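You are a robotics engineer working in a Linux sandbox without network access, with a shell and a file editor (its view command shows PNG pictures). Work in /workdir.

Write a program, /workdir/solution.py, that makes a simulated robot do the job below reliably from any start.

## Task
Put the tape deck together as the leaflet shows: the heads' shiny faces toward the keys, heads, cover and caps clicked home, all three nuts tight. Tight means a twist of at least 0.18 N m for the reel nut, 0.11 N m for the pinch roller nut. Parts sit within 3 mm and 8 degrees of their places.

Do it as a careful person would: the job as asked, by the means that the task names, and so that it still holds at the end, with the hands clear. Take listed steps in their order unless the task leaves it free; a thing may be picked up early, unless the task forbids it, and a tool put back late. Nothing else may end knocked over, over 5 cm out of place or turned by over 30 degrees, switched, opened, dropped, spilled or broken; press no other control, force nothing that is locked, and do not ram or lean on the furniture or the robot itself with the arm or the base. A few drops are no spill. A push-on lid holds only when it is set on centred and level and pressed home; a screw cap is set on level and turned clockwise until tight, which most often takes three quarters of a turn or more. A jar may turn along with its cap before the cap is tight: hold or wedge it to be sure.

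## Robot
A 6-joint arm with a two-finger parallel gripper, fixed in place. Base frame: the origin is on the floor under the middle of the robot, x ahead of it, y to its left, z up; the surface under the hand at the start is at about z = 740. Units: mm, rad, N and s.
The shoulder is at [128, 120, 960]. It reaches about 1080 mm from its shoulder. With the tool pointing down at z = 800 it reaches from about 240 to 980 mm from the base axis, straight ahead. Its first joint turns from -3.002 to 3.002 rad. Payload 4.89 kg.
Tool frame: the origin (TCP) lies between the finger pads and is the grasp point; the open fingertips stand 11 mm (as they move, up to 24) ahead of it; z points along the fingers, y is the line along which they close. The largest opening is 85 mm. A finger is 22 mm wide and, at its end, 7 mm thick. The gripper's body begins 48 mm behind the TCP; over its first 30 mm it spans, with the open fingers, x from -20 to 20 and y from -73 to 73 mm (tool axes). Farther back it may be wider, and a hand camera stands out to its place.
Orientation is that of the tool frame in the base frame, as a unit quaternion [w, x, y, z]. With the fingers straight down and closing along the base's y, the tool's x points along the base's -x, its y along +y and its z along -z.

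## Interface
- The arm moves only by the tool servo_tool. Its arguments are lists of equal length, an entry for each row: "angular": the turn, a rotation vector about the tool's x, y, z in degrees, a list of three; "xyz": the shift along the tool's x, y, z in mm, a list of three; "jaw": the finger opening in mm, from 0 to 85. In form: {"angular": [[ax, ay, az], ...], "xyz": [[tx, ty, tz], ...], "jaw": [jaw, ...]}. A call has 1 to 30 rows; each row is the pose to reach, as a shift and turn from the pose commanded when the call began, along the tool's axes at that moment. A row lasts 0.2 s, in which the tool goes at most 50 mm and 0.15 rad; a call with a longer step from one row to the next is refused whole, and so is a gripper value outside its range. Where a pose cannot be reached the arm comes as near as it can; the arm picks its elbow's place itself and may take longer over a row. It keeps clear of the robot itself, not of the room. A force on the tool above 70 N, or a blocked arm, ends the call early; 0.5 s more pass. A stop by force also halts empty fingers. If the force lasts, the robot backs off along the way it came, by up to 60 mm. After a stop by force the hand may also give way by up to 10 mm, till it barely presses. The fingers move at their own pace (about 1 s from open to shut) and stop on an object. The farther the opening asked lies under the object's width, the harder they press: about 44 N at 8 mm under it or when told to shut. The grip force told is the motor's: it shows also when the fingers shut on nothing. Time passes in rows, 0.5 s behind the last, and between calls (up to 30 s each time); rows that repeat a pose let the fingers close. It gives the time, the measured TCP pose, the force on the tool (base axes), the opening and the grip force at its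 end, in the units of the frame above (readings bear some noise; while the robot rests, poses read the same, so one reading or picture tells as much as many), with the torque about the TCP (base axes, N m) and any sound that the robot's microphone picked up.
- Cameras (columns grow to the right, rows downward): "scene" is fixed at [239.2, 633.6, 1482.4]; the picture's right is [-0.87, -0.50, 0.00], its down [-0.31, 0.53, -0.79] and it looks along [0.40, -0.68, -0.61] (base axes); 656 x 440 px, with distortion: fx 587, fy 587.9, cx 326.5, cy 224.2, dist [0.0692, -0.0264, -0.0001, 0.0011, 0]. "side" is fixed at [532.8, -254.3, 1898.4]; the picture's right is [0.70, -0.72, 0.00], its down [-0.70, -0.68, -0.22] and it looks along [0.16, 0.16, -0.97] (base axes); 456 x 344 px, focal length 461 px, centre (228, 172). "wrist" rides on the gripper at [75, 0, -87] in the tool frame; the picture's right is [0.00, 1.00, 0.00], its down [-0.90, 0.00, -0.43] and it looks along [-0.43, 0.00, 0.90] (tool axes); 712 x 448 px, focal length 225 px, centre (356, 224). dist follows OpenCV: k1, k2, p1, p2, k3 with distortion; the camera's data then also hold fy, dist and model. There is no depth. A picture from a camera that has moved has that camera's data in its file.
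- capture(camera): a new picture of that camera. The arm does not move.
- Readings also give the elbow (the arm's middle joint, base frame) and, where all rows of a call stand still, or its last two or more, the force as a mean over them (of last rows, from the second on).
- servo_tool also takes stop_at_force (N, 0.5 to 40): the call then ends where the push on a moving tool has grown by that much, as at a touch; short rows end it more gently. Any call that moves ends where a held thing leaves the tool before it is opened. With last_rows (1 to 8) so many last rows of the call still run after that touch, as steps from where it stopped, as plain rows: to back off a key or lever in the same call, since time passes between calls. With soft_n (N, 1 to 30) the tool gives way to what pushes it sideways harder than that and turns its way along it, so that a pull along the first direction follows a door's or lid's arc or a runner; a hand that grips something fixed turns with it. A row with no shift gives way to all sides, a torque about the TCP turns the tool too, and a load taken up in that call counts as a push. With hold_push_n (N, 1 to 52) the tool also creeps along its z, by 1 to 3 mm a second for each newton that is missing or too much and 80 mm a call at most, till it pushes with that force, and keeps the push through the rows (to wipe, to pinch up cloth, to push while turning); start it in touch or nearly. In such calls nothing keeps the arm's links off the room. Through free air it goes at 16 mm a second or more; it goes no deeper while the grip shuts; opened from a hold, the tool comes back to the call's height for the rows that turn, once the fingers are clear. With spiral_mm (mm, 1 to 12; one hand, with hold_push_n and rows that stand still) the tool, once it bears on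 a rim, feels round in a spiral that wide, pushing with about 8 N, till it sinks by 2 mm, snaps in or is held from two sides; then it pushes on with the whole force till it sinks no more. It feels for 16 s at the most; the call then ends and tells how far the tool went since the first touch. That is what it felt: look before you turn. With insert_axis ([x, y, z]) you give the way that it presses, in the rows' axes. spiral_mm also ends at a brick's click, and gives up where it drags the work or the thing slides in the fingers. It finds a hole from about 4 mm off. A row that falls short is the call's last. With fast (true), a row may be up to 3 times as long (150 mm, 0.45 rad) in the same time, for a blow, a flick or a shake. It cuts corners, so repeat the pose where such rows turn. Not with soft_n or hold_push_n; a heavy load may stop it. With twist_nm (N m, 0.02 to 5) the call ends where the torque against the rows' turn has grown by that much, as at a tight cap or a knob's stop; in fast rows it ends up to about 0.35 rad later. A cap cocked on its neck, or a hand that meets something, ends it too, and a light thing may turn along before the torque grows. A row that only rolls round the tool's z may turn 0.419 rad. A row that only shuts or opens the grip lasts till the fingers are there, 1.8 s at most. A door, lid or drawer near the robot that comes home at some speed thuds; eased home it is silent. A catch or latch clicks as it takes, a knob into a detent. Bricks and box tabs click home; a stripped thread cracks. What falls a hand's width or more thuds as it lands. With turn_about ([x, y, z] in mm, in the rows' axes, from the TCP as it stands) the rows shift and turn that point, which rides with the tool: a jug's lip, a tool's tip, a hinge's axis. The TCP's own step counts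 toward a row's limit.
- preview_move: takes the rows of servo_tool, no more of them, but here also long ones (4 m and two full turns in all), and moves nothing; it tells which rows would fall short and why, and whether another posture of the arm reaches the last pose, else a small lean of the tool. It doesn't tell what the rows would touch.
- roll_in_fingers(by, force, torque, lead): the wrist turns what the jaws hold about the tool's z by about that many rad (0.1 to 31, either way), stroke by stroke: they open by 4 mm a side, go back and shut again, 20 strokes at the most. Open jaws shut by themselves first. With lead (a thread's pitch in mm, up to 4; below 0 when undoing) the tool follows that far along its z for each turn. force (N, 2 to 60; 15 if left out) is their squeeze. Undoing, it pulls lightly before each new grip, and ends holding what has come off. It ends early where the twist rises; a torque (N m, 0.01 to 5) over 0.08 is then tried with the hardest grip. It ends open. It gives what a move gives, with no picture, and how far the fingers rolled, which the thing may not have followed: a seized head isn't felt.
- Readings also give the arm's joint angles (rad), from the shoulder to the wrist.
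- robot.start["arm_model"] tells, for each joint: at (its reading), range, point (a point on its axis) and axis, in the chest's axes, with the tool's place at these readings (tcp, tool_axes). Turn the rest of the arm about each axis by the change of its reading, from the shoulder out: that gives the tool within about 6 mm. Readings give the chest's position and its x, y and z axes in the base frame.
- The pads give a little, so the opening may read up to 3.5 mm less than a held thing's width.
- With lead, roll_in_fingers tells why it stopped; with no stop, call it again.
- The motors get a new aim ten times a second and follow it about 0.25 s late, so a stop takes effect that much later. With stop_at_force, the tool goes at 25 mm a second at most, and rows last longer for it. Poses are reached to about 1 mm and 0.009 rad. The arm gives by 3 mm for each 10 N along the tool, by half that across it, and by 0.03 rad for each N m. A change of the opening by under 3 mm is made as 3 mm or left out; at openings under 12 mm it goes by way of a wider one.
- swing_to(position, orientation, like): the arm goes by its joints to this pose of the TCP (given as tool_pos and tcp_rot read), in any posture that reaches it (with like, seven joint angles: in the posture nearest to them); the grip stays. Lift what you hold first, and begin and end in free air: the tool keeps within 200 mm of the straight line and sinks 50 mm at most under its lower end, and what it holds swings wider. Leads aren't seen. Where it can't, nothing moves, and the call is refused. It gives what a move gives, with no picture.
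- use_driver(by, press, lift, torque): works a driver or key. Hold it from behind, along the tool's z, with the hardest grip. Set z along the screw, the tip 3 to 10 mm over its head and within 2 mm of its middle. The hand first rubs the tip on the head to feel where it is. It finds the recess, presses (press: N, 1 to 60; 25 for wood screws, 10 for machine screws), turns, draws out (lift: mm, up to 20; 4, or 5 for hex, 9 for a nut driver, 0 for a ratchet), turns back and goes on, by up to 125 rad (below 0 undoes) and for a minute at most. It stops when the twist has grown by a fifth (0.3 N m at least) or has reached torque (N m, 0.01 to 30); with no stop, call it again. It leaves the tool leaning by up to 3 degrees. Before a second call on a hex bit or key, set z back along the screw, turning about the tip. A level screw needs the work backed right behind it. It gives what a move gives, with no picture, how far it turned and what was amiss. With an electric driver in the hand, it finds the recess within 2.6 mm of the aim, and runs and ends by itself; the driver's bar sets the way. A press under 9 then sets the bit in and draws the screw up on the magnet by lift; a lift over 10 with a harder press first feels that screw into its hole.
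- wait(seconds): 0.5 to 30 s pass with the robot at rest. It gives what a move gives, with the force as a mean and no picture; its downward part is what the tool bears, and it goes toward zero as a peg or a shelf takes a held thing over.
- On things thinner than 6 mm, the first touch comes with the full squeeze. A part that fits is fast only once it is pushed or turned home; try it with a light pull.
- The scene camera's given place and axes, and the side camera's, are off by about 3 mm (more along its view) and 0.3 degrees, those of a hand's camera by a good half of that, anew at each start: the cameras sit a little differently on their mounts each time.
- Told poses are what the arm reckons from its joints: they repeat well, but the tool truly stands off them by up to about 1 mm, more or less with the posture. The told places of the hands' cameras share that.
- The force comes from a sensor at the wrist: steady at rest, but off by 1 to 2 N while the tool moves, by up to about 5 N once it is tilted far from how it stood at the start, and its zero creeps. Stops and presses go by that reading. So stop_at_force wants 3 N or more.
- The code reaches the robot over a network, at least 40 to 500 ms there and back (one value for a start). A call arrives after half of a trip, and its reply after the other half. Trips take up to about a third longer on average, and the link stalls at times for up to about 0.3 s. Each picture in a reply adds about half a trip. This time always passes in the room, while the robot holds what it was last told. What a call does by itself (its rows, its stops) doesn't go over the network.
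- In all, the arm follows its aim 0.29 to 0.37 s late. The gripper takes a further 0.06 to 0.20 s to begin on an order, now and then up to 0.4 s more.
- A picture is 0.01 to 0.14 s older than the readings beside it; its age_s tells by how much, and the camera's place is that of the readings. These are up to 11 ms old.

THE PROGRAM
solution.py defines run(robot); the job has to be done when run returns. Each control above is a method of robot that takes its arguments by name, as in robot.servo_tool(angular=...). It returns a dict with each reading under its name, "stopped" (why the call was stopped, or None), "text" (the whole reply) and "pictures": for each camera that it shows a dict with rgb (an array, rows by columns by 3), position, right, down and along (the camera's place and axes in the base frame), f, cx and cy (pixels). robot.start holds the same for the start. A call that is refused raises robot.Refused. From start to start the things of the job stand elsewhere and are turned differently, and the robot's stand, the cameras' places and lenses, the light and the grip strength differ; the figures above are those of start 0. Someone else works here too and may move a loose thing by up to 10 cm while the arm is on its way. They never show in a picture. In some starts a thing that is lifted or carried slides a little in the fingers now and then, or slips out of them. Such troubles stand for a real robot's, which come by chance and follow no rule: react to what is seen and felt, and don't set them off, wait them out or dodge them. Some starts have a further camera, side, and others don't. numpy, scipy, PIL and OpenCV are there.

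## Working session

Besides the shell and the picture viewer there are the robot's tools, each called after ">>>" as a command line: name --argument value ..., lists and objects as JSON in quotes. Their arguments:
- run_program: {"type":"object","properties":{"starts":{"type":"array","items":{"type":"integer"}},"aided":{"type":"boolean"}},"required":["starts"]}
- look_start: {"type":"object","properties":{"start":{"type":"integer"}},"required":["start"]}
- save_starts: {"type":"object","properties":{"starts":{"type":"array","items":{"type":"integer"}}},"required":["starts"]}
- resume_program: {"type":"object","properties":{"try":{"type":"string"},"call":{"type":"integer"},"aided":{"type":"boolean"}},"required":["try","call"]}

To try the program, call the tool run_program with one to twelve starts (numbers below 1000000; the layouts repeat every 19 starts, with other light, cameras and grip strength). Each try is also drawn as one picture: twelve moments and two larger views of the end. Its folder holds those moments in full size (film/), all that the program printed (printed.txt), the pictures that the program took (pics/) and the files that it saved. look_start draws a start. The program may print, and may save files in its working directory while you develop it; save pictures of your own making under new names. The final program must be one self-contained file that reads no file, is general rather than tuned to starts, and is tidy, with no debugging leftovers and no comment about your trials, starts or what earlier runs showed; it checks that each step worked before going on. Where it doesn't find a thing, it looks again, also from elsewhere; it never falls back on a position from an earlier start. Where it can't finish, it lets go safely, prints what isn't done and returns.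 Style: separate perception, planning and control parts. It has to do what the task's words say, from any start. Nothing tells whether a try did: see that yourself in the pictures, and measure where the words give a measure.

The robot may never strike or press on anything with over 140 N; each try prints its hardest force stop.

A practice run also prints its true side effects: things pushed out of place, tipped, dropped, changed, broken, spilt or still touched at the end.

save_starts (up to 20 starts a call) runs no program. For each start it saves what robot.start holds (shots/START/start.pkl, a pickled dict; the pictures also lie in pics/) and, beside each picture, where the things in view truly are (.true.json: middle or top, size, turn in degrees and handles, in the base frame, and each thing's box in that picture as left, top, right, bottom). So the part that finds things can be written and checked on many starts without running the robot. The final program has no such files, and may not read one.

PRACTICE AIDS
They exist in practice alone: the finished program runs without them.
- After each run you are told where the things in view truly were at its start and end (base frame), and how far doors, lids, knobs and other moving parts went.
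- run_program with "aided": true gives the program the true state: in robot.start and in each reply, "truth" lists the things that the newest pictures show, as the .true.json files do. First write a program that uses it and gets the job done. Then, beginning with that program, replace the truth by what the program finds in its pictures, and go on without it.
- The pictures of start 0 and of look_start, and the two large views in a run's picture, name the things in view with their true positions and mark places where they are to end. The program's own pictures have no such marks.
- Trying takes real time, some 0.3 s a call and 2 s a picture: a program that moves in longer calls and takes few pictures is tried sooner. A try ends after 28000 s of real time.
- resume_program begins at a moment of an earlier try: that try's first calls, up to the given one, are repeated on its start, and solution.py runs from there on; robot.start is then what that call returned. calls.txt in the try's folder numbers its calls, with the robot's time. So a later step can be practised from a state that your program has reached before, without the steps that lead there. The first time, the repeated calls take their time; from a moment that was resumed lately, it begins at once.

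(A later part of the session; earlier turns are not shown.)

```bash
cd /workdir && cat src/a_geometry.py src/b1_models.py src/b2_parts.py
```

```text
"""Put the tape deck together.

Sections: geometry, models of the things, perception, planning, control, the job.
Lengths are in mm, forces in N and angles in degrees unless a name says otherwise.
Poses are 4 x 4 matrices in the base frame.
"""
import math
from dataclasses import dataclass, field
from functools import cached_property, lru_cache
from itertools import takewhile

import cv2
import numpy as np
from scipy.spatial.transform import Rotation

# =====================================================================================
# Geometry
# =====================================================================================

X, Y, Z = np.eye(3)


class Trouble(Exception):
    """A step did not work out."""


def unit(vectors):
    vectors = np.asarray(vectors, float)
    return vectors / np.maximum(np.linalg.norm(vectors, axis=-1, keepdims=True), 1e-9)


def cross(a, b):
    """The cross product of two single vectors."""
    return np.array([a[1] * b[2] - a[2] * b[1], a[2] * b[0] - a[0] * b[2], a[0] * b[1] - a[1] * b[0]])


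def pose(position=(0, 0, 0), rotation=None):
    matrix = np.eye(4)
    matrix[:3, 3] = position
    if rotation is not None:
        matrix[:3, :3] = rotation
    return matrix


def shift(x=0.0, y=0.0, z=0.0):
    return pose((x, y, z))


def turn(axis, degrees):
    return pose(rotation=cv2.Rodrigues(unit(axis) * math.radians(degrees))[0])


def small_motion(vector):
    """The pose for a shift (first three entries) and a rotation vector in rad (last three)."""
    return pose(vector[:3], cv2.Rodrigues(np.array(vector[3:], float))[0])


def inverse(frame):
    return pose(-frame[:3, :3].T @ frame[:3, 3], frame[:3, :3].T)


def moved(frame, points):
    return np.asarray(points, float) @ frame[:3, :3].T + frame[:3, 3]


def placed(frame, position):
    """The same orientation at another position."""
    return pose(position, frame[:3, :3])


def raised(frame, height):
    return shift(z=height) @ frame


def angle_between(a, b):
    return math.degrees(math.acos(np.clip(unit(a) @ unit(b), -1, 1)))


def aligning(a, b):
    """The shortest turn that brings direction a onto direction b."""
    axis = np.cross(a, b)
    if np.linalg.norm(axis) < 1e-9:
        axis = np.cross(a, X if abs(unit(a)[0]) < 0.9 else Y)
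    return turn(axis, angle_between(a, b))


def wrapped(degrees):
    return (degrees + 180) % 360 - 180


def heading(vector):
    return math.degrees(math.atan2(vector[1], vector[0]))


def tool_down(yaw=0.0, pitch=0.0):
    """Fingers down; a positive pitch swings the hand camera's side toward the table."""
    return turn(Z, yaw) @ turn(Y, 180 - pitch)


class Solid:
    """A box or an upright elliptic cylinder with half sizes `half` in its own frame."""

    def __init__(self, frame, half, is_round=False, colour=None):
        self.frame, self.half = frame, np.array(half, float)
        self.is_round, self.colour = is_round, colour

    def local(self, points):
        return (points - self.frame[:3, 3]) @ self.frame[:3, :3]

    def distance(self, points):
        """Distance of points from the surface, negative inside."""
        points = self.local(points)
        excess = np.abs(points) - self.half
        if self.is_round:
            radial = np.linalg.norm(points[..., :2] / self.half[:2], axis=-1) - 1
            excess = np.stack([radial * self.half[:2].min(), excess[..., 2]], -1)
        return np.linalg.norm(np.maximum(excess, 0), axis=-1) + np.minimum(excess.max(-1), 0)

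    def hides(self, points, eyes):
        """Whether the solid stands between points and eyes (the two broadcast)."""
        half = np.maximum(self.half - 0.2, 0.05)
        start = self.local(points) / half
        way = self.local(eyes) / half - start
        way = np.where(np.abs(way) < 1e-9, 1e-9, way)
        slabs = slice(2, 3) if self.is_round else slice(0, 3)
        a, b = (-1 - start[..., slabs]) / way[..., slabs], (1 - start[..., slabs]) / way[..., slabs]
        enter, leave = np.minimum(a, b).max(-1), np.maximum(a, b).min(-1)
        if self.is_round:
            square = (way[..., :2] ** 2).sum(-1)
            middle = -(start[..., :2] * way[..., :2]).sum(-1) / square
            spread = middle ** 2 - ((start[..., :2] ** 2).sum(-1) - 1) / square
            spread = np.sqrt(np.maximum(spread, 0))
            enter, leave = np.maximum(enter, middle - spread), np.minimum(leave, middle + spread)
        return np.maximum(enter, 0) < np.minimum(leave, 1)

    def outline(self, count=24):
        """Corners of the cross-section, counter-clockwise."""
        if not self.is_round:
            return np.array([[1, -1], [1, 1], [-1, 1], [-1, -1]]) * self.half[:2]
        angles = np.arange(count) * 2 * np.pi / count
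        return np.stack([np.cos(angles), np.sin(angles)], 1) * self.half[:2]

    @cached_property
    def corners(self):
        return moved(self.frame, [[x, y, side * self.half[2]]
                                  for x, y in self.outline() for side in (-1, 1)])

    def surface(self, step):
        """Points spread over the surface about `step` apart, with their normals."""
        points, normals = [], []
        ring = self.outline(max(8, int(2 * np.pi * self.half[:2].max() / step)))
        xs, ys, zs = [spaced(-h, h, step) for h in self.half]
        for a, b in zip(ring, np.roll(ring, -1, 0)):
            length = np.linalg.norm(b - a)
            for share in spaced(0, 1, step / length):
                points += [[*(a + share * (b - a)), z] for z in zs]
                normals += [[(b - a)[1] / length, (a - b)[0] / length, 0]] * len(zs)
        for x in xs:
            for y in ys:
                if not self.is_round or math.hypot(x / self.half[0], y / self.half[1]) < 0.9:
                    points += [[x, y, self.half[2]], [x, y, -self.half[2]]]
                    normals += [Z, -Z]
        return moved(self.frame, points), np.array(normals) @ self.frame[:3, :3].T

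    def at(self, frame):
        return Solid(frame @ self.frame, self.half, self.is_round, self.colour)

    def grown(self, amount):
        return Solid(self.frame, self.half + amount, self.is_round, self.colour)


def spaced(start, end, step):
    """Middles of equal pieces, about `step` long, of an interval."""
    count = max(1, round(abs(end - start) / step))
    return start + (np.arange(count) + 0.5) * (end - start) / count


def box(xs, ys, zs, colour=None):
    limits = np.array([xs, ys, zs], float)
    return Solid(pose(limits.mean(1)), np.abs(limits[:, 1] - limits[:, 0]) / 2, False, colour)


def cylinder(radius, zs, x=0.0, y=0.0, colour=None):
    half = [*np.broadcast_to(radius, 2), abs(zs[1] - zs[0]) / 2]
    return Solid(shift(x, y, sum(zs) / 2), half, True, colour)


class Shape:
    """Solids and painted marks, with samples of the edges that a picture can show."""

    def __init__(self, solids, step=2.0, hidden=()):
        self.solids, self.step = list(solids) + list(hidden), step
        self._samples = []
        for solid in solids:
            self._add_solid(solid)

    def _add_solid(self, solid):
        count = int(np.clip(2 * np.pi * solid.half[:2].max() / self.step, 12, 90))
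        ring, height, rotation = solid.outline(count), solid.half[2], solid.frame[:3, :3]
        sides = unit(np.c_[np.roll(ring, -1, 0) - ring, np.zeros(len(ring))])
        normals = np.cross(sides, Z) @ rotation.T
        bulge = 1 / math.cos(math.pi / count) if solid.is_round else 1
        for i, (a, b) in enumerate(zip(ring, np.roll(ring, -1, 0))):
            for side in (-1, 1):
                self.line(*moved(solid.frame, [[*a * bulge, side * height], [*b * bulge, side * height]]),
                          normals[i], side * rotation[:, 2])
            self.line(*moved(solid.frame, [[*a, -height], [*a, height]]),
                      normals[i - 1], normals[i], solid.is_round)

    def line(self, a, b, normal=Z, other=None, smooth=False):
        """An edge between two faces; a smooth one shows only where it is on the outline."""
        a, b = np.array(a, float), np.array(b, float)
        shares = spaced(0, 1, self.step / np.linalg.norm(b - a))
        for share in shares:
            self._samples.append([*(a + share * (b - a)), *(b - a) / len(shares), *normal,
                                  *(normal if other is None else other), smooth])
        return self

    def rectangle(self, xs, ys, z):
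        ring = [[xs[0], ys[0], z], [xs[1], ys[0], z], [xs[1], ys[1], z], [xs[0], ys[1], z]]
        for a, b in zip(ring, ring[1:] + ring[:1]):
            self.line(a, b)
        return self

    def circle(self, radius, z, x=0.0, y=0.0, normal=Z, arc=(0, 360)):
        span = math.radians(arc[1] - arc[0])
        count = max(12, round(radius * span / self.step))
        angles = math.radians(arc[0]) + np.arange(count + 1) * span / count
        radius /= math.cos(span / count / 2)
        ring = np.stack([x + radius * np.cos(angles), y + radius * np.sin(angles), z + 0 * angles], 1)
        for a, b in zip(ring, ring[1:]):
            self.line(a, b, normal)
        return self

    def outside(self, points):
        return np.min([solid.distance(points) for solid in self.solids], 0) > 0

    @cached_property
    def edges(self):
        """Rows of point, tangent (as long as the sample), the two face normals and smoothness."""
        samples = np.array(self._samples, float)
        points, first, second = samples[:, :3], samples[:, 6:9], samples[:, 9:12]
        return samples[self.outside(points + 0.5 * first - 0.2 * second)
                       & self.outside(points + 0.5 * second - 0.2 * first)]

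    @cached_property
    def faces(self):
        """Rows of point, normal, area and colour for samples on the coloured solids."""
        rows = [np.zeros((0, 8))]
        for solid in self.solids:
            if solid.colour:
                points, normals = solid.surface(1.2 * self.step)
                x, y, z = 2 * solid.half
                area = (math.pi / 4 if solid.is_round else 1) * 2 * (x * y + y * z + z * x) / len(points)
                rows.append(np.c_[points, normals, np.tile([area, solid.colour], (len(points), 1))])
        rows = np.concatenate(rows)
        return rows[self.outside(rows[:, :3] + 0.05 * rows[:, 3:6])]

    @cached_property
    def corners(self):
        return np.concatenate([solid.corners for solid in self.solids])

    def unhidden(self, points, eyes, facing):
        """Of the eye and point pairs marked in `facing`, those that no own solid comes between."""
        eye, point = np.nonzero(facing)
        for solid in self.solids if len(self.solids) > 1 else ():
            clear = ~solid.hides(points[point], eyes[eye])
            eye, point = eye[clear], point[clear]
        return eye, point

    def edges_seen(self, eyes):
        """Index pairs (eye, edge sample) that see each other; eyes are in the shape's frame."""
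        edges = self.edges
        first, second = [eyes @ normals.T > (edges[:, :3] * normals).sum(1)
                         for normals in (edges[:, 6:9], edges[:, 9:12])]
        return self.unhidden(edges[:, :3], eyes, np.where(edges[:, 12] > 0, first ^ second, first | second))

    def faces_seen(self, eyes):
        """Index pairs (eye, face sample) that see each other."""
        points, normals = self.faces[:, :3], self.faces[:, 3:6]
        return self.unhidden(points, eyes, eyes @ normals.T > (points * normals).sum(1))


# =====================================================================================
# Models of the things
# =====================================================================================

BLACK, GREY, SHINY, RED, BLUE, BRASS = range(1, 7)

# The deck's frame lies on the mat under the deck's middle: x to the right as seen from the
# keys, y away from the keys.
TABLE_HEIGHT, MAT_HEIGHT = 740.0, 749.0
WORK_AREA = box((-660, 600), (-384, 260), (-9.1, -9))
MAT = box((-400, 400), (-140, 200), (-9, 0))
MAT_LINES = [*(box((x - 2, x + 2), (-138, 198), (0, 0.1)) for x in (-396, 396)),
             *(box((-398, 398), (y - 2, y + 2), (0, 0.1)) for y in (-136, 196))]
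STRIPS = [box((-370, -210), (-112, -88), (0, 10)), box((228, 352), (-112, -88), (0, 10))]
CASE = box((-155, 155), (-125, 125), (0, 58.8))
TOP_PANELS = [box((-146, 146), (-89, 116), (58.8, 59)), box((-146, 92), (-116, -91), (58.8, 59))]
HEAD_PLATE = box((-82, 42), (-72, -34), (58.8, 69))
KEYS = [box((-135.7 + 25 * i, -113.7 + 25 * i), (-112.3, -94.4), (58.8, 64.2)) for i in range(5)]
LEAFLET = box((-260, 260), (0, 60), (-20, 320)).at(shift(0, 218, -9) @ turn(X, -29))
COLLAR_TOP = 62.0
HEAD_ROW = -53.0


@dataclass(frozen=True)
class Post:
    x: float
    y: float
    collar: float
    radius: float
    top: float

    @property
    def solids(self):
        return [cylinder(self.collar, (58.8, COLLAR_TOP), self.x, self.y),
                cylinder(self.radius, (COLLAR_TOP, self.top), self.x, self.y)]


SPINDLES = [Post(side * 72, 52, 12, 4, 97) for side in (-1, 1)]
GUIDE_POSTS = [Post(side * 126, -50, 6, 3, 84) for side in (-1, 1)]
CAPSTAN = Post(66, -46, 6, 3, 83.5)
PINCH_POST = Post(74, -72, 7, 3, 86)
POSTS = SPINDLES + GUIDE_POSTS + [CAPSTAN, PINCH_POST]
FITTINGS = KEYS + [solid for post in POSTS for solid in post.solids]


def deck_shape(step):
    shape = Shape([HEAD_PLATE] + [post.solids[0] for post in POSTS], step,
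                  hidden=[CASE, *KEYS] + [post.solids[1] for post in POSTS])
    shape.rectangle((-147, 147), (-90, 117), 59).rectangle((95, 135), (-112.5, -94), 59)
    for key in KEYS:
        shape.rectangle(*[key.frame[i, 3] + key.half[i] * np.array([-1, 1]) for i in (0, 1)], 64.2)
    for x in (-48, -20, 8):
        shape.rectangle((x - 7, x + 7), (-71, -66), 69)
        shape.circle(1.7, 69, x - 4.5, HEAD_ROW).circle(1.7, 69, x + 4.5, HEAD_ROW)
    return shape.circle(2.7, 69, -73, HEAD_ROW).circle(2.7, 69, 33, HEAD_ROW)


DECK, ROUGH_DECK = deck_shape(2.5), deck_shape(10.0)

HAND_CAMERA = np.array([75.0, 0, -87])
WIDEST = 85.0


def finger_length(opening):
    """How far the fingertips stand ahead of the tool's origin."""
    return float(np.interp(opening, [0, 14, 28, 41, 54, 70, 85], [23.8, 24.4, 23.7, 22.3, 20.2, 16.5, 11.1]))


@lru_cache(None)
def hand_shape(opening):
    """The gripper in the tool's frame."""
    tip, inner = finger_length(opening), opening / 2
    links = max(62, inner + 32)
    solids = [box((-20, 20), (-links, links), (-98, tip - 64)), cylinder(40, (-170, -88)),
              box((-54, -30), (-18, 18), (-122, -78))]
    for side in (-1, 1):
        for width, across, along in ((11, (0, 7.3), (-38, 0)), (11.5, (6, 13.5), (-34, -8)),
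                                     (14, (3, 22), (-42, -28)), (20, (0, 32), (-66, -42))):
            solids.append(box((-width, width), side * (inner + np.array(across)), tip + np.array(along)))
    return Shape(solids, 4.0)


CAMERA_HOUSING = box((-15, 15), (-16, 16), (-26, 3)).at(pose(HAND_CAMERA) @ turn(Y, -25.5))


@dataclass(eq=False)
class Pinch:
    """A place to take a part: the fingers close `across` it, on a line of contact that runs `along`."""
    width: float
    length: float
    across: np.ndarray = field(default_factory=Y.copy)
    along: np.ndarray = field(default_factory=Z.copy)
    middle: tuple = (0, 0, 0)
    cost: float = 0.0


@dataclass(eq=False)
class Kind:
    """A kind of part. Its frame lies in the middle of its body, z up as it sits on the deck."""
    name: str
    colour: int
    draw: object        # makes its Shape for a given spacing of the samples
    pinches: list
    rests: list         # the directions that can point up when it lies on level ground
    stands: list        # those of them in which it can be set down safely
    period: float = 0   # the turn about its z after which it looks the same; 0 if it is round
    count: int = 1
    twins: tuple = ()   # turns that leave it looking much the same
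    telltale: Shape = None      # the small feature that tells those apart
    holder: np.ndarray = None   # where it may be kept on the mat, in the deck's frame

    @cached_property
    def radius(self):
        return float(np.linalg.norm(self.draw(10.0).corners, axis=1).max())

    @cached_property
    def shape(self):
        return self.draw(1.5 if self.radius < 35 else 2.5)

    @cached_property
    def rough(self):
        return self.draw(3.5 if self.radius < 22 else 7.0)

    @cached_property
    def smallest_footprint(self):
        sizes = np.sort(np.ptp(self.rough.corners, axis=0))
        return 0.75 * (sizes[1] * sizes[2] if len(self.rests) == 1 else sizes[0] * sizes[1])

    @cached_property
    def points(self):
        """Points on its edges and corners, for contact with other things."""
        return np.r_[self.rough.edges[:, :3], self.rough.corners]


def roller(name, colour, diameter, height, bore, hub=None, count=1):
    def draw(step):
        solids = [cylinder(diameter / 2 - 0.3, (-height / 2, height / 2), colour=colour)]
        core = cylinder(hub or bore, (-height / 2 - 0.1, height / 2 + 0.1), colour=BRASS if hub else None)
        shape = Shape(solids, step, hidden=[core])
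        for side in (-1, 1):
            for radius in {bore, hub or bore}:
                shape.circle(radius, side * (height / 2 + 0.1), normal=side * Z)
        return shape

    rests = [Z, X] if diameter < 3 * height else [Z]
    return Kind(name, colour, draw, [Pinch(diameter, height)], rests, [Z], count=count)


def nut(name, colour, diameter, height, bore, count=1):
    """A knurled nut with a narrow boss underneath."""
    top, shoulder = height / 2 - 0.3, 3.5 - height / 2

    def draw(step):
        solids = [cylinder(diameter / 2 - 0.15, (shoulder, top), colour=colour),
                  cylinder(bore + 3.5, (-height / 2, shoulder), colour=colour)]
        return Shape(solids, step).circle(bore, top).circle(bore, -height / 2, normal=-Z)

    return Kind(name, colour, draw, [Pinch(diameter, height - 3.5, middle=(0, 0, 1.75))], [Z, X, -Z], [Z, X],
                count=count, twins=(turn(X, 180),))


def draw_cap(step):
    shape = Shape([cylinder(8.8, (-6, 4), colour=BLACK)], step, hidden=[cylinder(7, (4, 6), colour=BLACK)])
    return shape.circle(7, 6).circle(3.2, -6, normal=-Z)


def head(name, colour):
    pins = [cylinder(1.5, (-17, -9), x, colour=BRASS) for x in (-4.5, 4.5)]

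    def draw(step):
        face = cylinder((7.9, 6), (-8.9, 8.9), 0, -3, colour=SHINY)
        shape = Shape([box((-8, 8), (-3, 9), (-9, 9), colour), face, *pins], step)
        for side in (-1, 1):
            shape.line((side * 8, -3, -9), (side * 8, -3, 9), side * X)
            shape.line((-8, -3, side * 9), (8, -3, side * 9), side * Z)
            shape.line((side * 2.8, -9, -4.1), (side * 2.8, -9, 4.1), -Y)
            shape.line((-2.8, -9, side * 4.1), (2.8, -9, side * 4.1), -Y)
        return shape

    twins = tuple(pose(rotation=matrix) for matrix in Rotation.create_group("O").as_matrix())
    pinches = [Pinch(18, 18), Pinch(16, 18, X, Z, (0, 3, 0)), Pinch(26, 12, Z, X, (0, 0, -4), 2.0)]
    return Kind(name, colour, draw, pinches, [X, -X, Y, -Y, -Z, Z], [X, -X, -Y, -Z], period=360, twins=twins,
                telltale=Shape(pins, 1.5, hidden=[box((-8, 8), (-8, 9), (-9, 9))]))


def draw_cover(step):
    solids = [box((-47, 47), (-16, 16), (0.5, 12.5), BLACK)]
    for side in (-1, 1):
        solids += [box((side * 47, side * 59), (-16, 16), (-12.5, 12.5), BLACK),
                   cylinder(2.5, (-20.5, -12.5), side * 53, colour=BLACK)]
    stripe = box((-50.5, 50.5), (-4, 4), (12.5, 12.7), SHINY)
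    return Shape(solids, step, hidden=[stripe]).rectangle((-50.5, 50.5), (-4, 4), 12.7)


def reel(name, colour):
    def draw(step):
        rim = [box((54, 63), (-10.5, 10.5), (-6, 6), colour).at(turn(Z, angle)) for angle in range(0, 360, 20)]
        shape = Shape([], step, hidden=[cylinder(26.8, (-6, 6), colour=colour),
                                        box((-16, 16), (-54, 54), (-5.9, 5.9), colour), *rim])
        for side in (-1, 1):
            z = side * 6.1
            shape.circle(63.3, z, normal=side * Z).circle(4.3, z, normal=side * Z)
            for middle in (0, 180):
                shape.circle(54, z, normal=side * Z, arc=(middle - 72, middle + 72))
                shape.circle(27, z, normal=side * Z, arc=(middle - 53, middle + 53))
            for x in (-16, 16):
                shape.line((x, 22, z), (x, 51, z), side * Z).line((x, -22, z), (x, -51, z), side * Z)
        return shape

    pinches = [Pinch(54, 12, across=turn(Z, angle)[:3, 0]) for angle in (0, -18, 18)]
    return Kind(name, colour, draw, pinches, [Z], [Z], period=180)


ERASE_HEAD, RECORD_HEAD = head("erase head", GREY), head("record head", RED)
PLAYBACK_HEAD = head("playback head", BLUE)
COVER = Kind("head cover", BLACK, draw_cover,
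             [Pinch(32, 12, Y, Z, (x, 0, 6.5), abs(x) / 66) for x in (0, -22, 22, -44, 44)]
             + [Pinch(12, 14, Z, Y, (x, y, 6.5), 0.4) for x in (-24, 24) for y in (-9, 9)],
             rests=[Z, turn(X, -29)[:3, 2], X, Y, -Z], stands=[X, Y, -Z], period=180,
             twins=tuple(turn(X, angle) for angle in (90, 180, 270)), holder=shift(290, -100, 22.8))
SLEEVE = roller("capstan sleeve", BRASS, 14, 20, 3.1)
PINCH_ROLLER = roller("pinch roller", RED, 28, 13, 3.5, hub=6.5)
PINCH_NUT = nut("pinch roller nut", SHINY, 21, 13.5, 3.15)
GUIDE_ROLLER = roller("guide roller", SHINY, 24, 14, 3.6, count=2)
CAP = Kind("roller cap", BLACK, draw_cap, [Pinch(18, 10, middle=(0, 0, -1))], [Z, X, -Z], [Z, X],
           count=2, twins=(turn(X, 180),),
           telltale=Shape([], 1.5, hidden=[cylinder(8.8, (-6, 4))]).circle(3.2, -6, normal=-Z))
PLATTER = roller("reel platter", BLACK, 54, 10, 4.4, count=2)
SUPPLY_REEL, TAKE_UP_REEL = reel("supply reel", BLUE), reel("take-up reel", GREY)
REEL_NUT = nut("reel nut", BLACK, 28, 17, 4.2, count=2)
KINDS = [ERASE_HEAD, RECORD_HEAD, PLAYBACK_HEAD, COVER, SLEEVE, PINCH_ROLLER, PINCH_NUT, GUIDE_ROLLER,
         CAP, PLATTER, SUPPLY_REEL, TAKE_UP_REEL, REEL_NUT]


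@dataclass(eq=False)
class Seat:
    """Where a part belongs, in the deck's frame, and how it is made fast."""
    kind: Kind
    frame: np.ndarray
    travel: float        # how far it slides on its post or into its holes
    clicks: bool = False
    twist: float = 0.0   # N m, for a nut

    @property
    def name(self):
        side = "" if self.kind.count == 1 else "left " if self.frame[0, 3] < 0 else "right "
        return side + self.kind.name


def on_post(kind, post, rise=0.0, **fastening):
    """The seat of a part that lies `rise` above the collar of a post."""
    bottom = COLLAR_TOP + rise
    return Seat(kind, shift(post.x, post.y, bottom - kind.rough.corners[:, 2].min()), post.top - bottom, **fastening)


# The leaflet's steps. The nuts get a good deal more than the least twist asked for.
STEPS = [
    [Seat(kind, shift(x, HEAD_ROW, 78), 8, clicks=True)
     for kind, x in ((ERASE_HEAD, -48), (RECORD_HEAD, -20), (PLAYBACK_HEAD, 8))],
    [Seat(COVER, shift(-20, HEAD_ROW, 81.5), 8, clicks=True)],
    [on_post(SLEEVE, CAPSTAN), on_post(PINCH_ROLLER, PINCH_POST)],
    [on_post(PINCH_NUT, PINCH_POST, 13, twist=0.16)],
    [on_post(GUIDE_ROLLER, post) for post in GUIDE_POSTS],
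    [on_post(CAP, post, 14, clicks=True) for post in GUIDE_POSTS],
    [on_post(PLATTER, post) for post in SPINDLES],
    [on_post(kind, post, 10) for kind, post in zip((SUPPLY_REEL, TAKE_UP_REEL), SPINDLES)],
    [on_post(REEL_NUT, post, 22, twist=0.26) for post in SPINDLES],
]
```

```bash
cd /workdir && cat src/c1_picture.py src/c2_spots.py
```

```text
# =====================================================================================
# Perception
# =====================================================================================

FAINT_EDGE = 0.035   # relative contrast per pixel that counts as half an edge
DIRECTIONS = 8
SPOT_CELL, SMALLEST_SPOT = 2.0, 70.0


class Picture:
    """A picture with its camera. `blockers` are solids that may stand in front of a thing."""

    def __init__(self, data, mount=np.eye(4), blockers=()):
        self.rgb = np.ascontiguousarray(data["rgb"])
        axes = np.stack([data["right"], data["down"], data["along"]], 1)
        self.told = pose(data["position"], Rotation.from_matrix(axes).as_matrix())
        self.frame = self.told @ mount
        self.focal = np.array([data["f"], data.get("fy", data["f"])])
        self.centre = np.array([data["cx"], data["cy"]]) - 0.5
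        self.distortion = data.get("dist")
        self.blockers = list(blockers)
        self.foreground = self.evidence = None

    @property
    def eye(self):
        return self.frame[:3, 3]

    def project(self, points, widest=4.0):
        local = (points - self.eye) @ self.frame[:3, :3]
        flat = np.clip(local[..., :2] / np.maximum(local[..., 2:], 1e-3), -widest, widest)
        if self.distortion is not None:
            square = np.minimum((flat ** 2).sum(-1, keepdims=True), 1.5)
            flat = flat * (1 + self.distortion[0] * square + self.distortion[1] * square ** 2)
        return flat * self.focal + self.centre

    def inside(self, pixels, border=2):
        size = np.array(self.rgb.shape[1::-1])
        return ((pixels >= border) & (pixels < size - 1 - border)).all(-1)

    def sees(self, points):
        seen = self.inside(self.project(points))
        if not seen.any():
            return seen
        low, high = points[seen].min(0), points[seen].max(0)
        sight = (low + high) / 2 - self.eye
        for solid in self.blockers:
            offset = solid.frame[:3, 3] - self.eye
            share = np.clip(offset @ sight / (sight @ sight), 0, 1)
            if np.linalg.norm(offset - share * sight) < np.linalg.norm(solid.half) + np.linalg.norm(high - low) / 2:
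                seen[seen] = ~solid.hides(points[seen], self.eye)
        return seen

    def tidy(self):
        """Drop what was worked out from the picture, to save memory."""
        self.evidence = None
        for name in ("gradient", "light", "edge_maps"):
            self.__dict__.pop(name, None)

    def foreground_of(self, site):
        if self.foreground is None:
            self.foreground = foreground(self, site)
        return self.foreground

    @cached_property
    def gradient(self):
        """Change per pixel of the three colours along the rows and along the columns."""
        smooth = cv2.GaussianBlur(self.rgb.astype(np.float32), (0, 0), 0.7)
        return [cv2.Scharr(smooth, cv2.CV_32F, *order, scale=1 / 32) for order in ((1, 0), (0, 1))]

    @cached_property
    def light(self):
        """Local brightness, by which contrasts are divided so that edges in shade count too."""
        return cv2.GaussianBlur(self.rgb.mean(2).astype(np.float32), (0, 0), 2.5) + 40

    @cached_property
    def edge_maps(self):
        """For each direction, how surely an edge running that way passes near each pixel."""
        gx, gy = self.gradient
        xx, xy, yy = [(a * b).sum(2) / self.light ** 2 for a, b in ((gx, gx), (gx, gy), (gy, gy))]
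        maps, kernel = [], cv2.getStructuringElement(cv2.MORPH_CROSS, (3, 3))
        for angle in np.arange(DIRECTIONS) * math.pi / DIRECTIONS:
            c, s = math.cos(angle), math.sin(angle)
            along = np.maximum(c * c * xx + 2 * c * s * xy + s * s * yy, 0)
            straight = np.maximum(np.sqrt(np.maximum(xx + yy - along, 0)) - np.sqrt(along), 0) ** 2
            maps.append(cv2.GaussianBlur(cv2.dilate(straight / (straight + FAINT_EDGE ** 2), kernel), (0, 0), 1.0))
        return np.array(maps)


def sample(image, pixels):
    """Bilinear values of an image at an array (rows, columns, 2) of pixel positions."""
    return cv2.remap(image, pixels.astype(np.float32), None, cv2.INTER_LINEAR,
                     borderMode=cv2.BORDER_REPLICATE)


def visible_edges(picture, shape, frame):
    """Points and tangents, in the base frame, of the model's edge samples that are in view."""
    edges = shape.edges[shape.edges_seen(moved(inverse(frame), [picture.eye]))[1]]
    points = moved(frame, edges[:, :3])
    seen = picture.sees(points)
    return points[seen], edges[seen, 3:6] @ frame[:3, :3].T


def edge_support(pictures, shape, frame, offsets):
    """The share of the model's edges that the pictures show, for each shift of the model."""
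    found, total = np.zeros(len(offsets)), 1e-6
    for picture in pictures:
        points, tangents = visible_edges(picture, shape, frame)
        along = picture.project(points + tangents) - picture.project(points)
        direction = np.round(np.arctan2(along[:, 1], along[:, 0]) * DIRECTIONS / np.pi).astype(int)
        pixels = np.round(picture.project(points + offsets[:, None])).astype(int)
        columns, rows = np.clip(pixels, 0, np.array(picture.rgb.shape[1::-1]) - 1).transpose(2, 0, 1)
        lengths = np.linalg.norm(along, axis=1)
        found += picture.edge_maps[direction % DIRECTIONS, rows, columns] @ lengths
        total += lengths.sum()
    return found / total


@dataclass
class EdgeMatch:
    """Model edge samples in one picture and how far off the picture's own edges lie."""
    points: np.ndarray
    pulls: np.ndarray       # pixels across the edge for each mm that the point moves
    offsets: np.ndarray     # pixels
    lengths: np.ndarray     # pixels
    strengths: np.ndarray   # 0 to 1
    reach: float

    @property
    def weights(self):
        return self.strengths * np.minimum(self.lengths, 3) / (1 + (self.offsets / (0.35 * self.reach)) ** 2)

    def rows(self, frame):
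        """How the offsets change with a small motion of the points in the axes of `frame`."""
        pulls = self.pulls @ frame[:3, :3]
        return np.c_[pulls, np.cross(moved(inverse(frame), self.points), pulls)]


def match_edges(picture, shape, frame, reach):
    """Look up to `reach` pixels to both sides of each visible model edge for a real one."""
    points, tangents = visible_edges(picture, shape, frame)
    if not len(points):
        return EdgeMatch(points, points, *np.zeros((3, 0)), reach)
    pixels = picture.project(points)
    along = picture.project(points + tangents) - pixels
    across = unit(along) @ [[0, 1], [-1, 0]]
    steps = np.arange(-reach - 0.5, reach + 0.6, 0.5)
    spots = pixels[:, None] + steps[:, None] * across[:, None]
    light = sample(picture.light, pixels[:, None])[..., None]
    gx, gy = [sample(image, spots) / light for image in picture.gradient]
    nx, ny = across[:, 0, None, None], across[:, 1, None, None]
    contrast = np.linalg.norm(gx * nx + gy * ny, axis=2)
    straight = np.maximum(contrast - 0.7 * np.linalg.norm(gx * ny - gy * nx, axis=2), 0)[:, 1:-1]
    before, middle, after = contrast[:, :-2], contrast[:, 1:-1], contrast[:, 2:]
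    strength = straight ** 2 / (straight ** 2 + FAINT_EDGE ** 2) * ((middle >= before) & (middle > after))
    best = (strength * straight ** 0.3 * np.exp(-(steps[1:-1] / reach) ** 2)).argmax(1)
    before, middle, after, strength = [values[np.arange(len(best)), best]
                                       for values in (before, middle, after, strength)]
    peak = np.clip(0.25 * (after - before) / (2 * middle - before - after + 1e-9), -0.3, 0.3)
    pulls = np.stack([((picture.project(points + 0.1 * axis) - pixels) * across).sum(1) * 10
                      for axis in (X, Y, Z)], 1)
    return EdgeMatch(points, pulls, steps[1:-1][best] + peak, np.linalg.norm(along, axis=1), strength, reach)


def least_squares(rows, matches, stiffness, drift=0.0):
    """The step that best removes the offsets; `stiffness` pulls `drift` + step toward zero."""
    rows, stiffness = np.concatenate(rows), np.array(stiffness, float)
    weights = np.concatenate([match.weights for match in matches])
    offsets = np.concatenate([match.offsets for match in matches])
    return np.linalg.solve(rows.T @ (rows * weights[:, None]) + np.diag(stiffness),
                           rows.T @ (weights * offsets) - stiffness * drift)


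def fitted(pictures, shape, frame, reaches, stiffness, axes=np.eye(4), is_anchored=False):
    """The pose moved onto the pictures' edges.

    `stiffness` resists shifts and turns in the frame `axes`: of each step, or if anchored of their sum.
    """
    drift = np.zeros(6)
    for reach in reaches:
        basis = placed(axes, frame[:3, 3])
        matches = [match_edges(picture, shape, frame, reach) for picture in pictures]
        step = least_squares([match.rows(basis) for match in matches], matches, stiffness, drift * is_anchored)
        frame, drift = basis @ small_motion(step) @ inverse(basis) @ frame, drift + step
    return frame


def edge_fit(pictures, shape, frame):
    """The share of the model's edges that lie closely on edges of the pictures."""
    matches = [match_edges(picture, shape, frame, 1.5) for picture in pictures]
    found = sum((m.lengths * m.strengths * np.exp(-(m.offsets / 0.8) ** 2)).sum() for m in matches)
    return found / (sum(m.lengths.sum() for m in matches) + 20)


def grid(xs, ys, z=0.0):
    """Points (rows, columns, 3) of a level grid."""
    x, y = np.meshgrid(xs, ys)
    return np.stack([x, y, z + np.zeros_like(x, float)], -1)


def offsets_around(radius, step):
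    ticks = np.arange(-round(radius / step), round(radius / step) + 1) * step
    offsets = grid(ticks, ticks).reshape(-1, 3)
    return offsets[np.linalg.norm(offsets, axis=1) <= 1.1 * radius]


def spot_deck(pictures):
    """The deck's rough pose, from the green of the mat and the white of its top."""
    cell = 8.0
    xs, ys = np.arange(-1100, 1500, cell), np.arange(-1300, 1300, cell)
    green, white = np.zeros((2, len(ys), len(xs)), np.float32)
    for picture in pictures:
        rgb = picture.rgb.astype(np.float32)
        greenness = np.clip(10 * (rgb[..., 1] - rgb[..., 0]) / (rgb[..., 1] + rgb[..., 0] + 20), -1, 1)
        whiteness = np.clip(5 * (rgb.min(2) / (rgb.max(2) + 40) - 0.5), -1, 1)
        for total, image, height in ((green, greenness, 0), (white, whiteness, 2 * CASE.half[2])):
            points = grid(xs, ys, MAT_HEIGHT + height)
            total += sample(image, picture.project(points)) * picture.sees(points)
    ticks = np.arange(-64, 65) * cell
    best = (-np.inf, None)
    for yaw in range(0, 360, 3):
        points = moved(turn(Z, -yaw), grid(ticks, ticks, -1))
        on_mat, near_mat = MAT.distance(points) < 0, MAT.distance(points) < 50
        on_case = CASE.distance(points + 2 * Z) < 0
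        score = (cv2.filter2D(green, -1, (2.0 * (on_mat & ~on_case) - near_mat).astype(np.float32))
                 + cv2.filter2D(white, -1, (on_case * np.sign(points[..., 1] + 90)).astype(np.float32)))
        row, column = np.unravel_index(score.argmax(), score.shape)
        if score[row, column] > best[0]:
            best = (score[row, column], shift(xs[column], ys[row], MAT_HEIGHT) @ turn(Z, yaw))
    return best[1]


def calibrate(pictures, deck):
    """The deck's pose and the hand camera's offset on its mount, from views all round."""
    offsets = offsets_around(24, 2.0)
    trials = [deck @ turn(Z, yaw) for yaw in np.arange(-4, 4.1, 1.0)]
    support = np.array([edge_support(pictures, ROUGH_DECK, trial, offsets) for trial in trials])
    trial, offset = np.unravel_index(support.argmax(), support.shape)
    deck, mount = pose(offsets[offset]) @ trials[trial], np.zeros(6)
    for reach in (5, 4, 3, 2, 2, 1.5, 1.5, 1.5, 1.5):
        for picture in pictures:
            picture.frame = picture.told @ small_motion(mount)
        matches = [match_edges(picture, DECK, deck, reach) for picture in pictures]
        rows = [np.c_[match.rows(deck), -match.rows(picture.frame)] for match, picture in zip(matches, pictures)]
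        step = least_squares(rows, matches, [1, 1, 1e9, 1e12, 1e12, 1] + [2] * 3 + [1e6] * 3, np.r_[[0] * 6, mount])
        deck, mount = deck @ small_motion(step[:6]), mount + step[6:]
    return deck, small_motion(mount)


def white_of(pictures, deck):
    """The colour of the deck's white top, by which the colour cast and the exposure are taken out."""
    points = moved(deck, grid(np.arange(-130, 131, 10), np.arange(-20, 111, 10), 59).reshape(-1, 3))
    colours = [sample(picture.rgb, picture.project(points)[None])[0][picture.sees(points)] for picture in pictures]
    return np.median(np.concatenate(colours), 0).astype(np.float32)


class Site:
    """The things that stay where they are: the deck, its mat with the two strips, and the leaflet."""

    def __init__(self, deck, white=None):
        self.deck, self.white = deck, white
        self.mat, *self.strips, self.case, self.plate = self.ground = [
            solid.at(deck) for solid in (MAT, *STRIPS, CASE, HEAD_PLATE)]
        self.fittings = [solid.at(deck) for solid in (*FITTINGS, LEAFLET)]
        self.solids = self.ground + self.fittings

    def height(self, points):
        """The height of the ground under points."""
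        heights = np.full(points.shape[:-1], TABLE_HEIGHT)
        for solid in self.ground:
            over = (np.abs(solid.local(points)[..., :2]) < solid.half[:2]).all(-1)
            heights[over] = solid.frame[2, 3] + solid.half[2]
        return heights

    def grounded(self, points):
        return np.concatenate([points[..., :2], self.height(points)[..., None]], -1)

    def layers(self):
        """Solids from the lowest up, each with the number of its plain colour, or 0."""
        return ([(WORK_AREA.at(self.deck), 1), (self.mat, 2)] + [(line.at(self.deck), 0) for line in MAT_LINES]
                + [(strip, 1) for strip in self.strips] + [(self.case.grown(1), 0)]
                + [(solid.at(self.deck), label) for label, solid in enumerate((*TOP_PANELS, HEAD_PLATE), 3)]
                + [(solid.grown(1), 0) for solid in self.fittings])


def paint(image, picture, solid, value):
    """Fill the solid's outline in the picture, leaving out what lies behind the camera."""
    corners = solid.corners
    depths = (corners - picture.eye) @ picture.frame[:3, 2] - 15
    ahead, behind = np.nonzero((depths[:, None] > 0) & (depths <= 0))
    shares = (depths[ahead] / (depths[ahead] - depths[behind]))[:, None]
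    points = np.r_[corners[depths > 0], corners[ahead] + shares * (corners[behind] - corners[ahead])]
    if len(points):
        pixels = np.round(4 * picture.project(points, np.inf)).astype(np.int32)
        cv2.fillConvexPoly(image, cv2.convexHull(pixels), value, shift=2)


def log_colours(rgb):
    """Redness, blueness and brightness, each on a scale where 1 is a clear difference."""
    return np.log(rgb + np.float32(15)) @ np.float32([[6.5, 0, 0.7], [-6.5, -5.5, 0.7], [0, 5.5, 0.7]])


def foreground(picture, site):
    """How unlike the ground round it each pixel is, from 0 to 1; NaN where no plain ground is due."""
    labels = np.zeros(picture.rgb.shape[:2], np.uint8)
    for solid, label in site.layers() + [(solid.grown(3), 0) for solid in picture.blockers if solid is not site.case]:
        paint(labels, picture, solid, label)
    colours = log_colours(cv2.GaussianBlur(picture.rgb.astype(np.float32), (0, 0), 0.8))
    few, width = colours[::4, ::4], 5.5 * picture.focal[0] / max(picture.eye[2] - TABLE_HEIGHT, 100)
    result, block = np.full(labels.shape, np.nan, np.float32), np.ones((5, 5))
    for label in np.unique(labels[labels > 0]):
        region = (labels == label).astype(np.uint8)
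        inner, outer = cv2.erode(region, block) > 0, cv2.dilate(region, block) > 0
        if inner.sum() < 30:
            continue
        usual = ground = np.median(colours[inner], 0)
        for _ in range(4):
            trust = inner[::4, ::4] / (1 + ((few - ground) ** 2).sum(2)) ** 2
            ground = ((cv2.GaussianBlur(few * trust[..., None], (0, 0), width) + 1e-4 * usual)
                      / (cv2.GaussianBlur(trust, (0, 0), width) + 1e-4)[..., None])
        unlike = ((colours - cv2.resize(ground, labels.shape[::-1]))[outer] ** 2).sum(1) ** 2
        result[outer] = np.fmin(result[outer], unlike / (unlike + 2))
    result[labels == 0] = np.nan
    return result


class Spot:
    """A patch of ground on which something lies."""

    def __init__(self, cells):
        (x, y), self.radius = cv2.minEnclosingCircle(cells[:, :2].astype(np.float32))
        self.cells, self.middle = cells, np.array([x, y, cells[:, 2].mean()])

    def meets(self, other):
        return np.linalg.norm(self.middle[:2] - other.middle[:2]) < other.radius

    @property
    def solids(self):
        height = 70 if self.radius > 80 else 30
        return [cylinder(self.radius, (-6, height)).at(pose(self.middle))]


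def find_spots(pictures, site, middle=None, radius=None):
    """The spots on which the pictures agree, all over the table or round `middle`."""
    middle = WORK_AREA.at(site.deck).frame[:3, 3] if middle is None else middle
    xs, ys = [np.arange(-half, half, SPOT_CELL) for half in (WORK_AREA.half[:2] if radius is None else [radius] * 2)]
    cells = site.grounded(moved(placed(site.deck, middle), grid(xs, ys))) + 6 * Z
    total, count = np.zeros((2, *cells.shape[:2]), np.float32)
    for picture in pictures:
        pixels = picture.project(cells)
        values = sample(picture.foreground_of(site), pixels)
        usable = (np.isfinite(values) & picture.inside(pixels) & (unit(picture.eye - cells)[..., 2] > 0.55)
                  & ~site.case.hides(cells, picture.eye))
        total, count = total + np.where(usable, values, 0), count + usable
    taken = (cv2.GaussianBlur(total, (0, 0), 0.8) > 0.45 * cv2.GaussianBlur(count, (0, 0), 0.8) + 0.1).astype(np.uint8)
    taken = cv2.morphologyEx(taken, cv2.MORPH_OPEN, np.ones((3, 3)))
    number, labels = cv2.connectedComponents(taken)
    patches = [cells[labels == label] for label in range(1, number)]
    return [Spot(patch) for patch in patches if len(patch) * SPOT_CELL ** 2 > SMALLEST_SPOT]
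```

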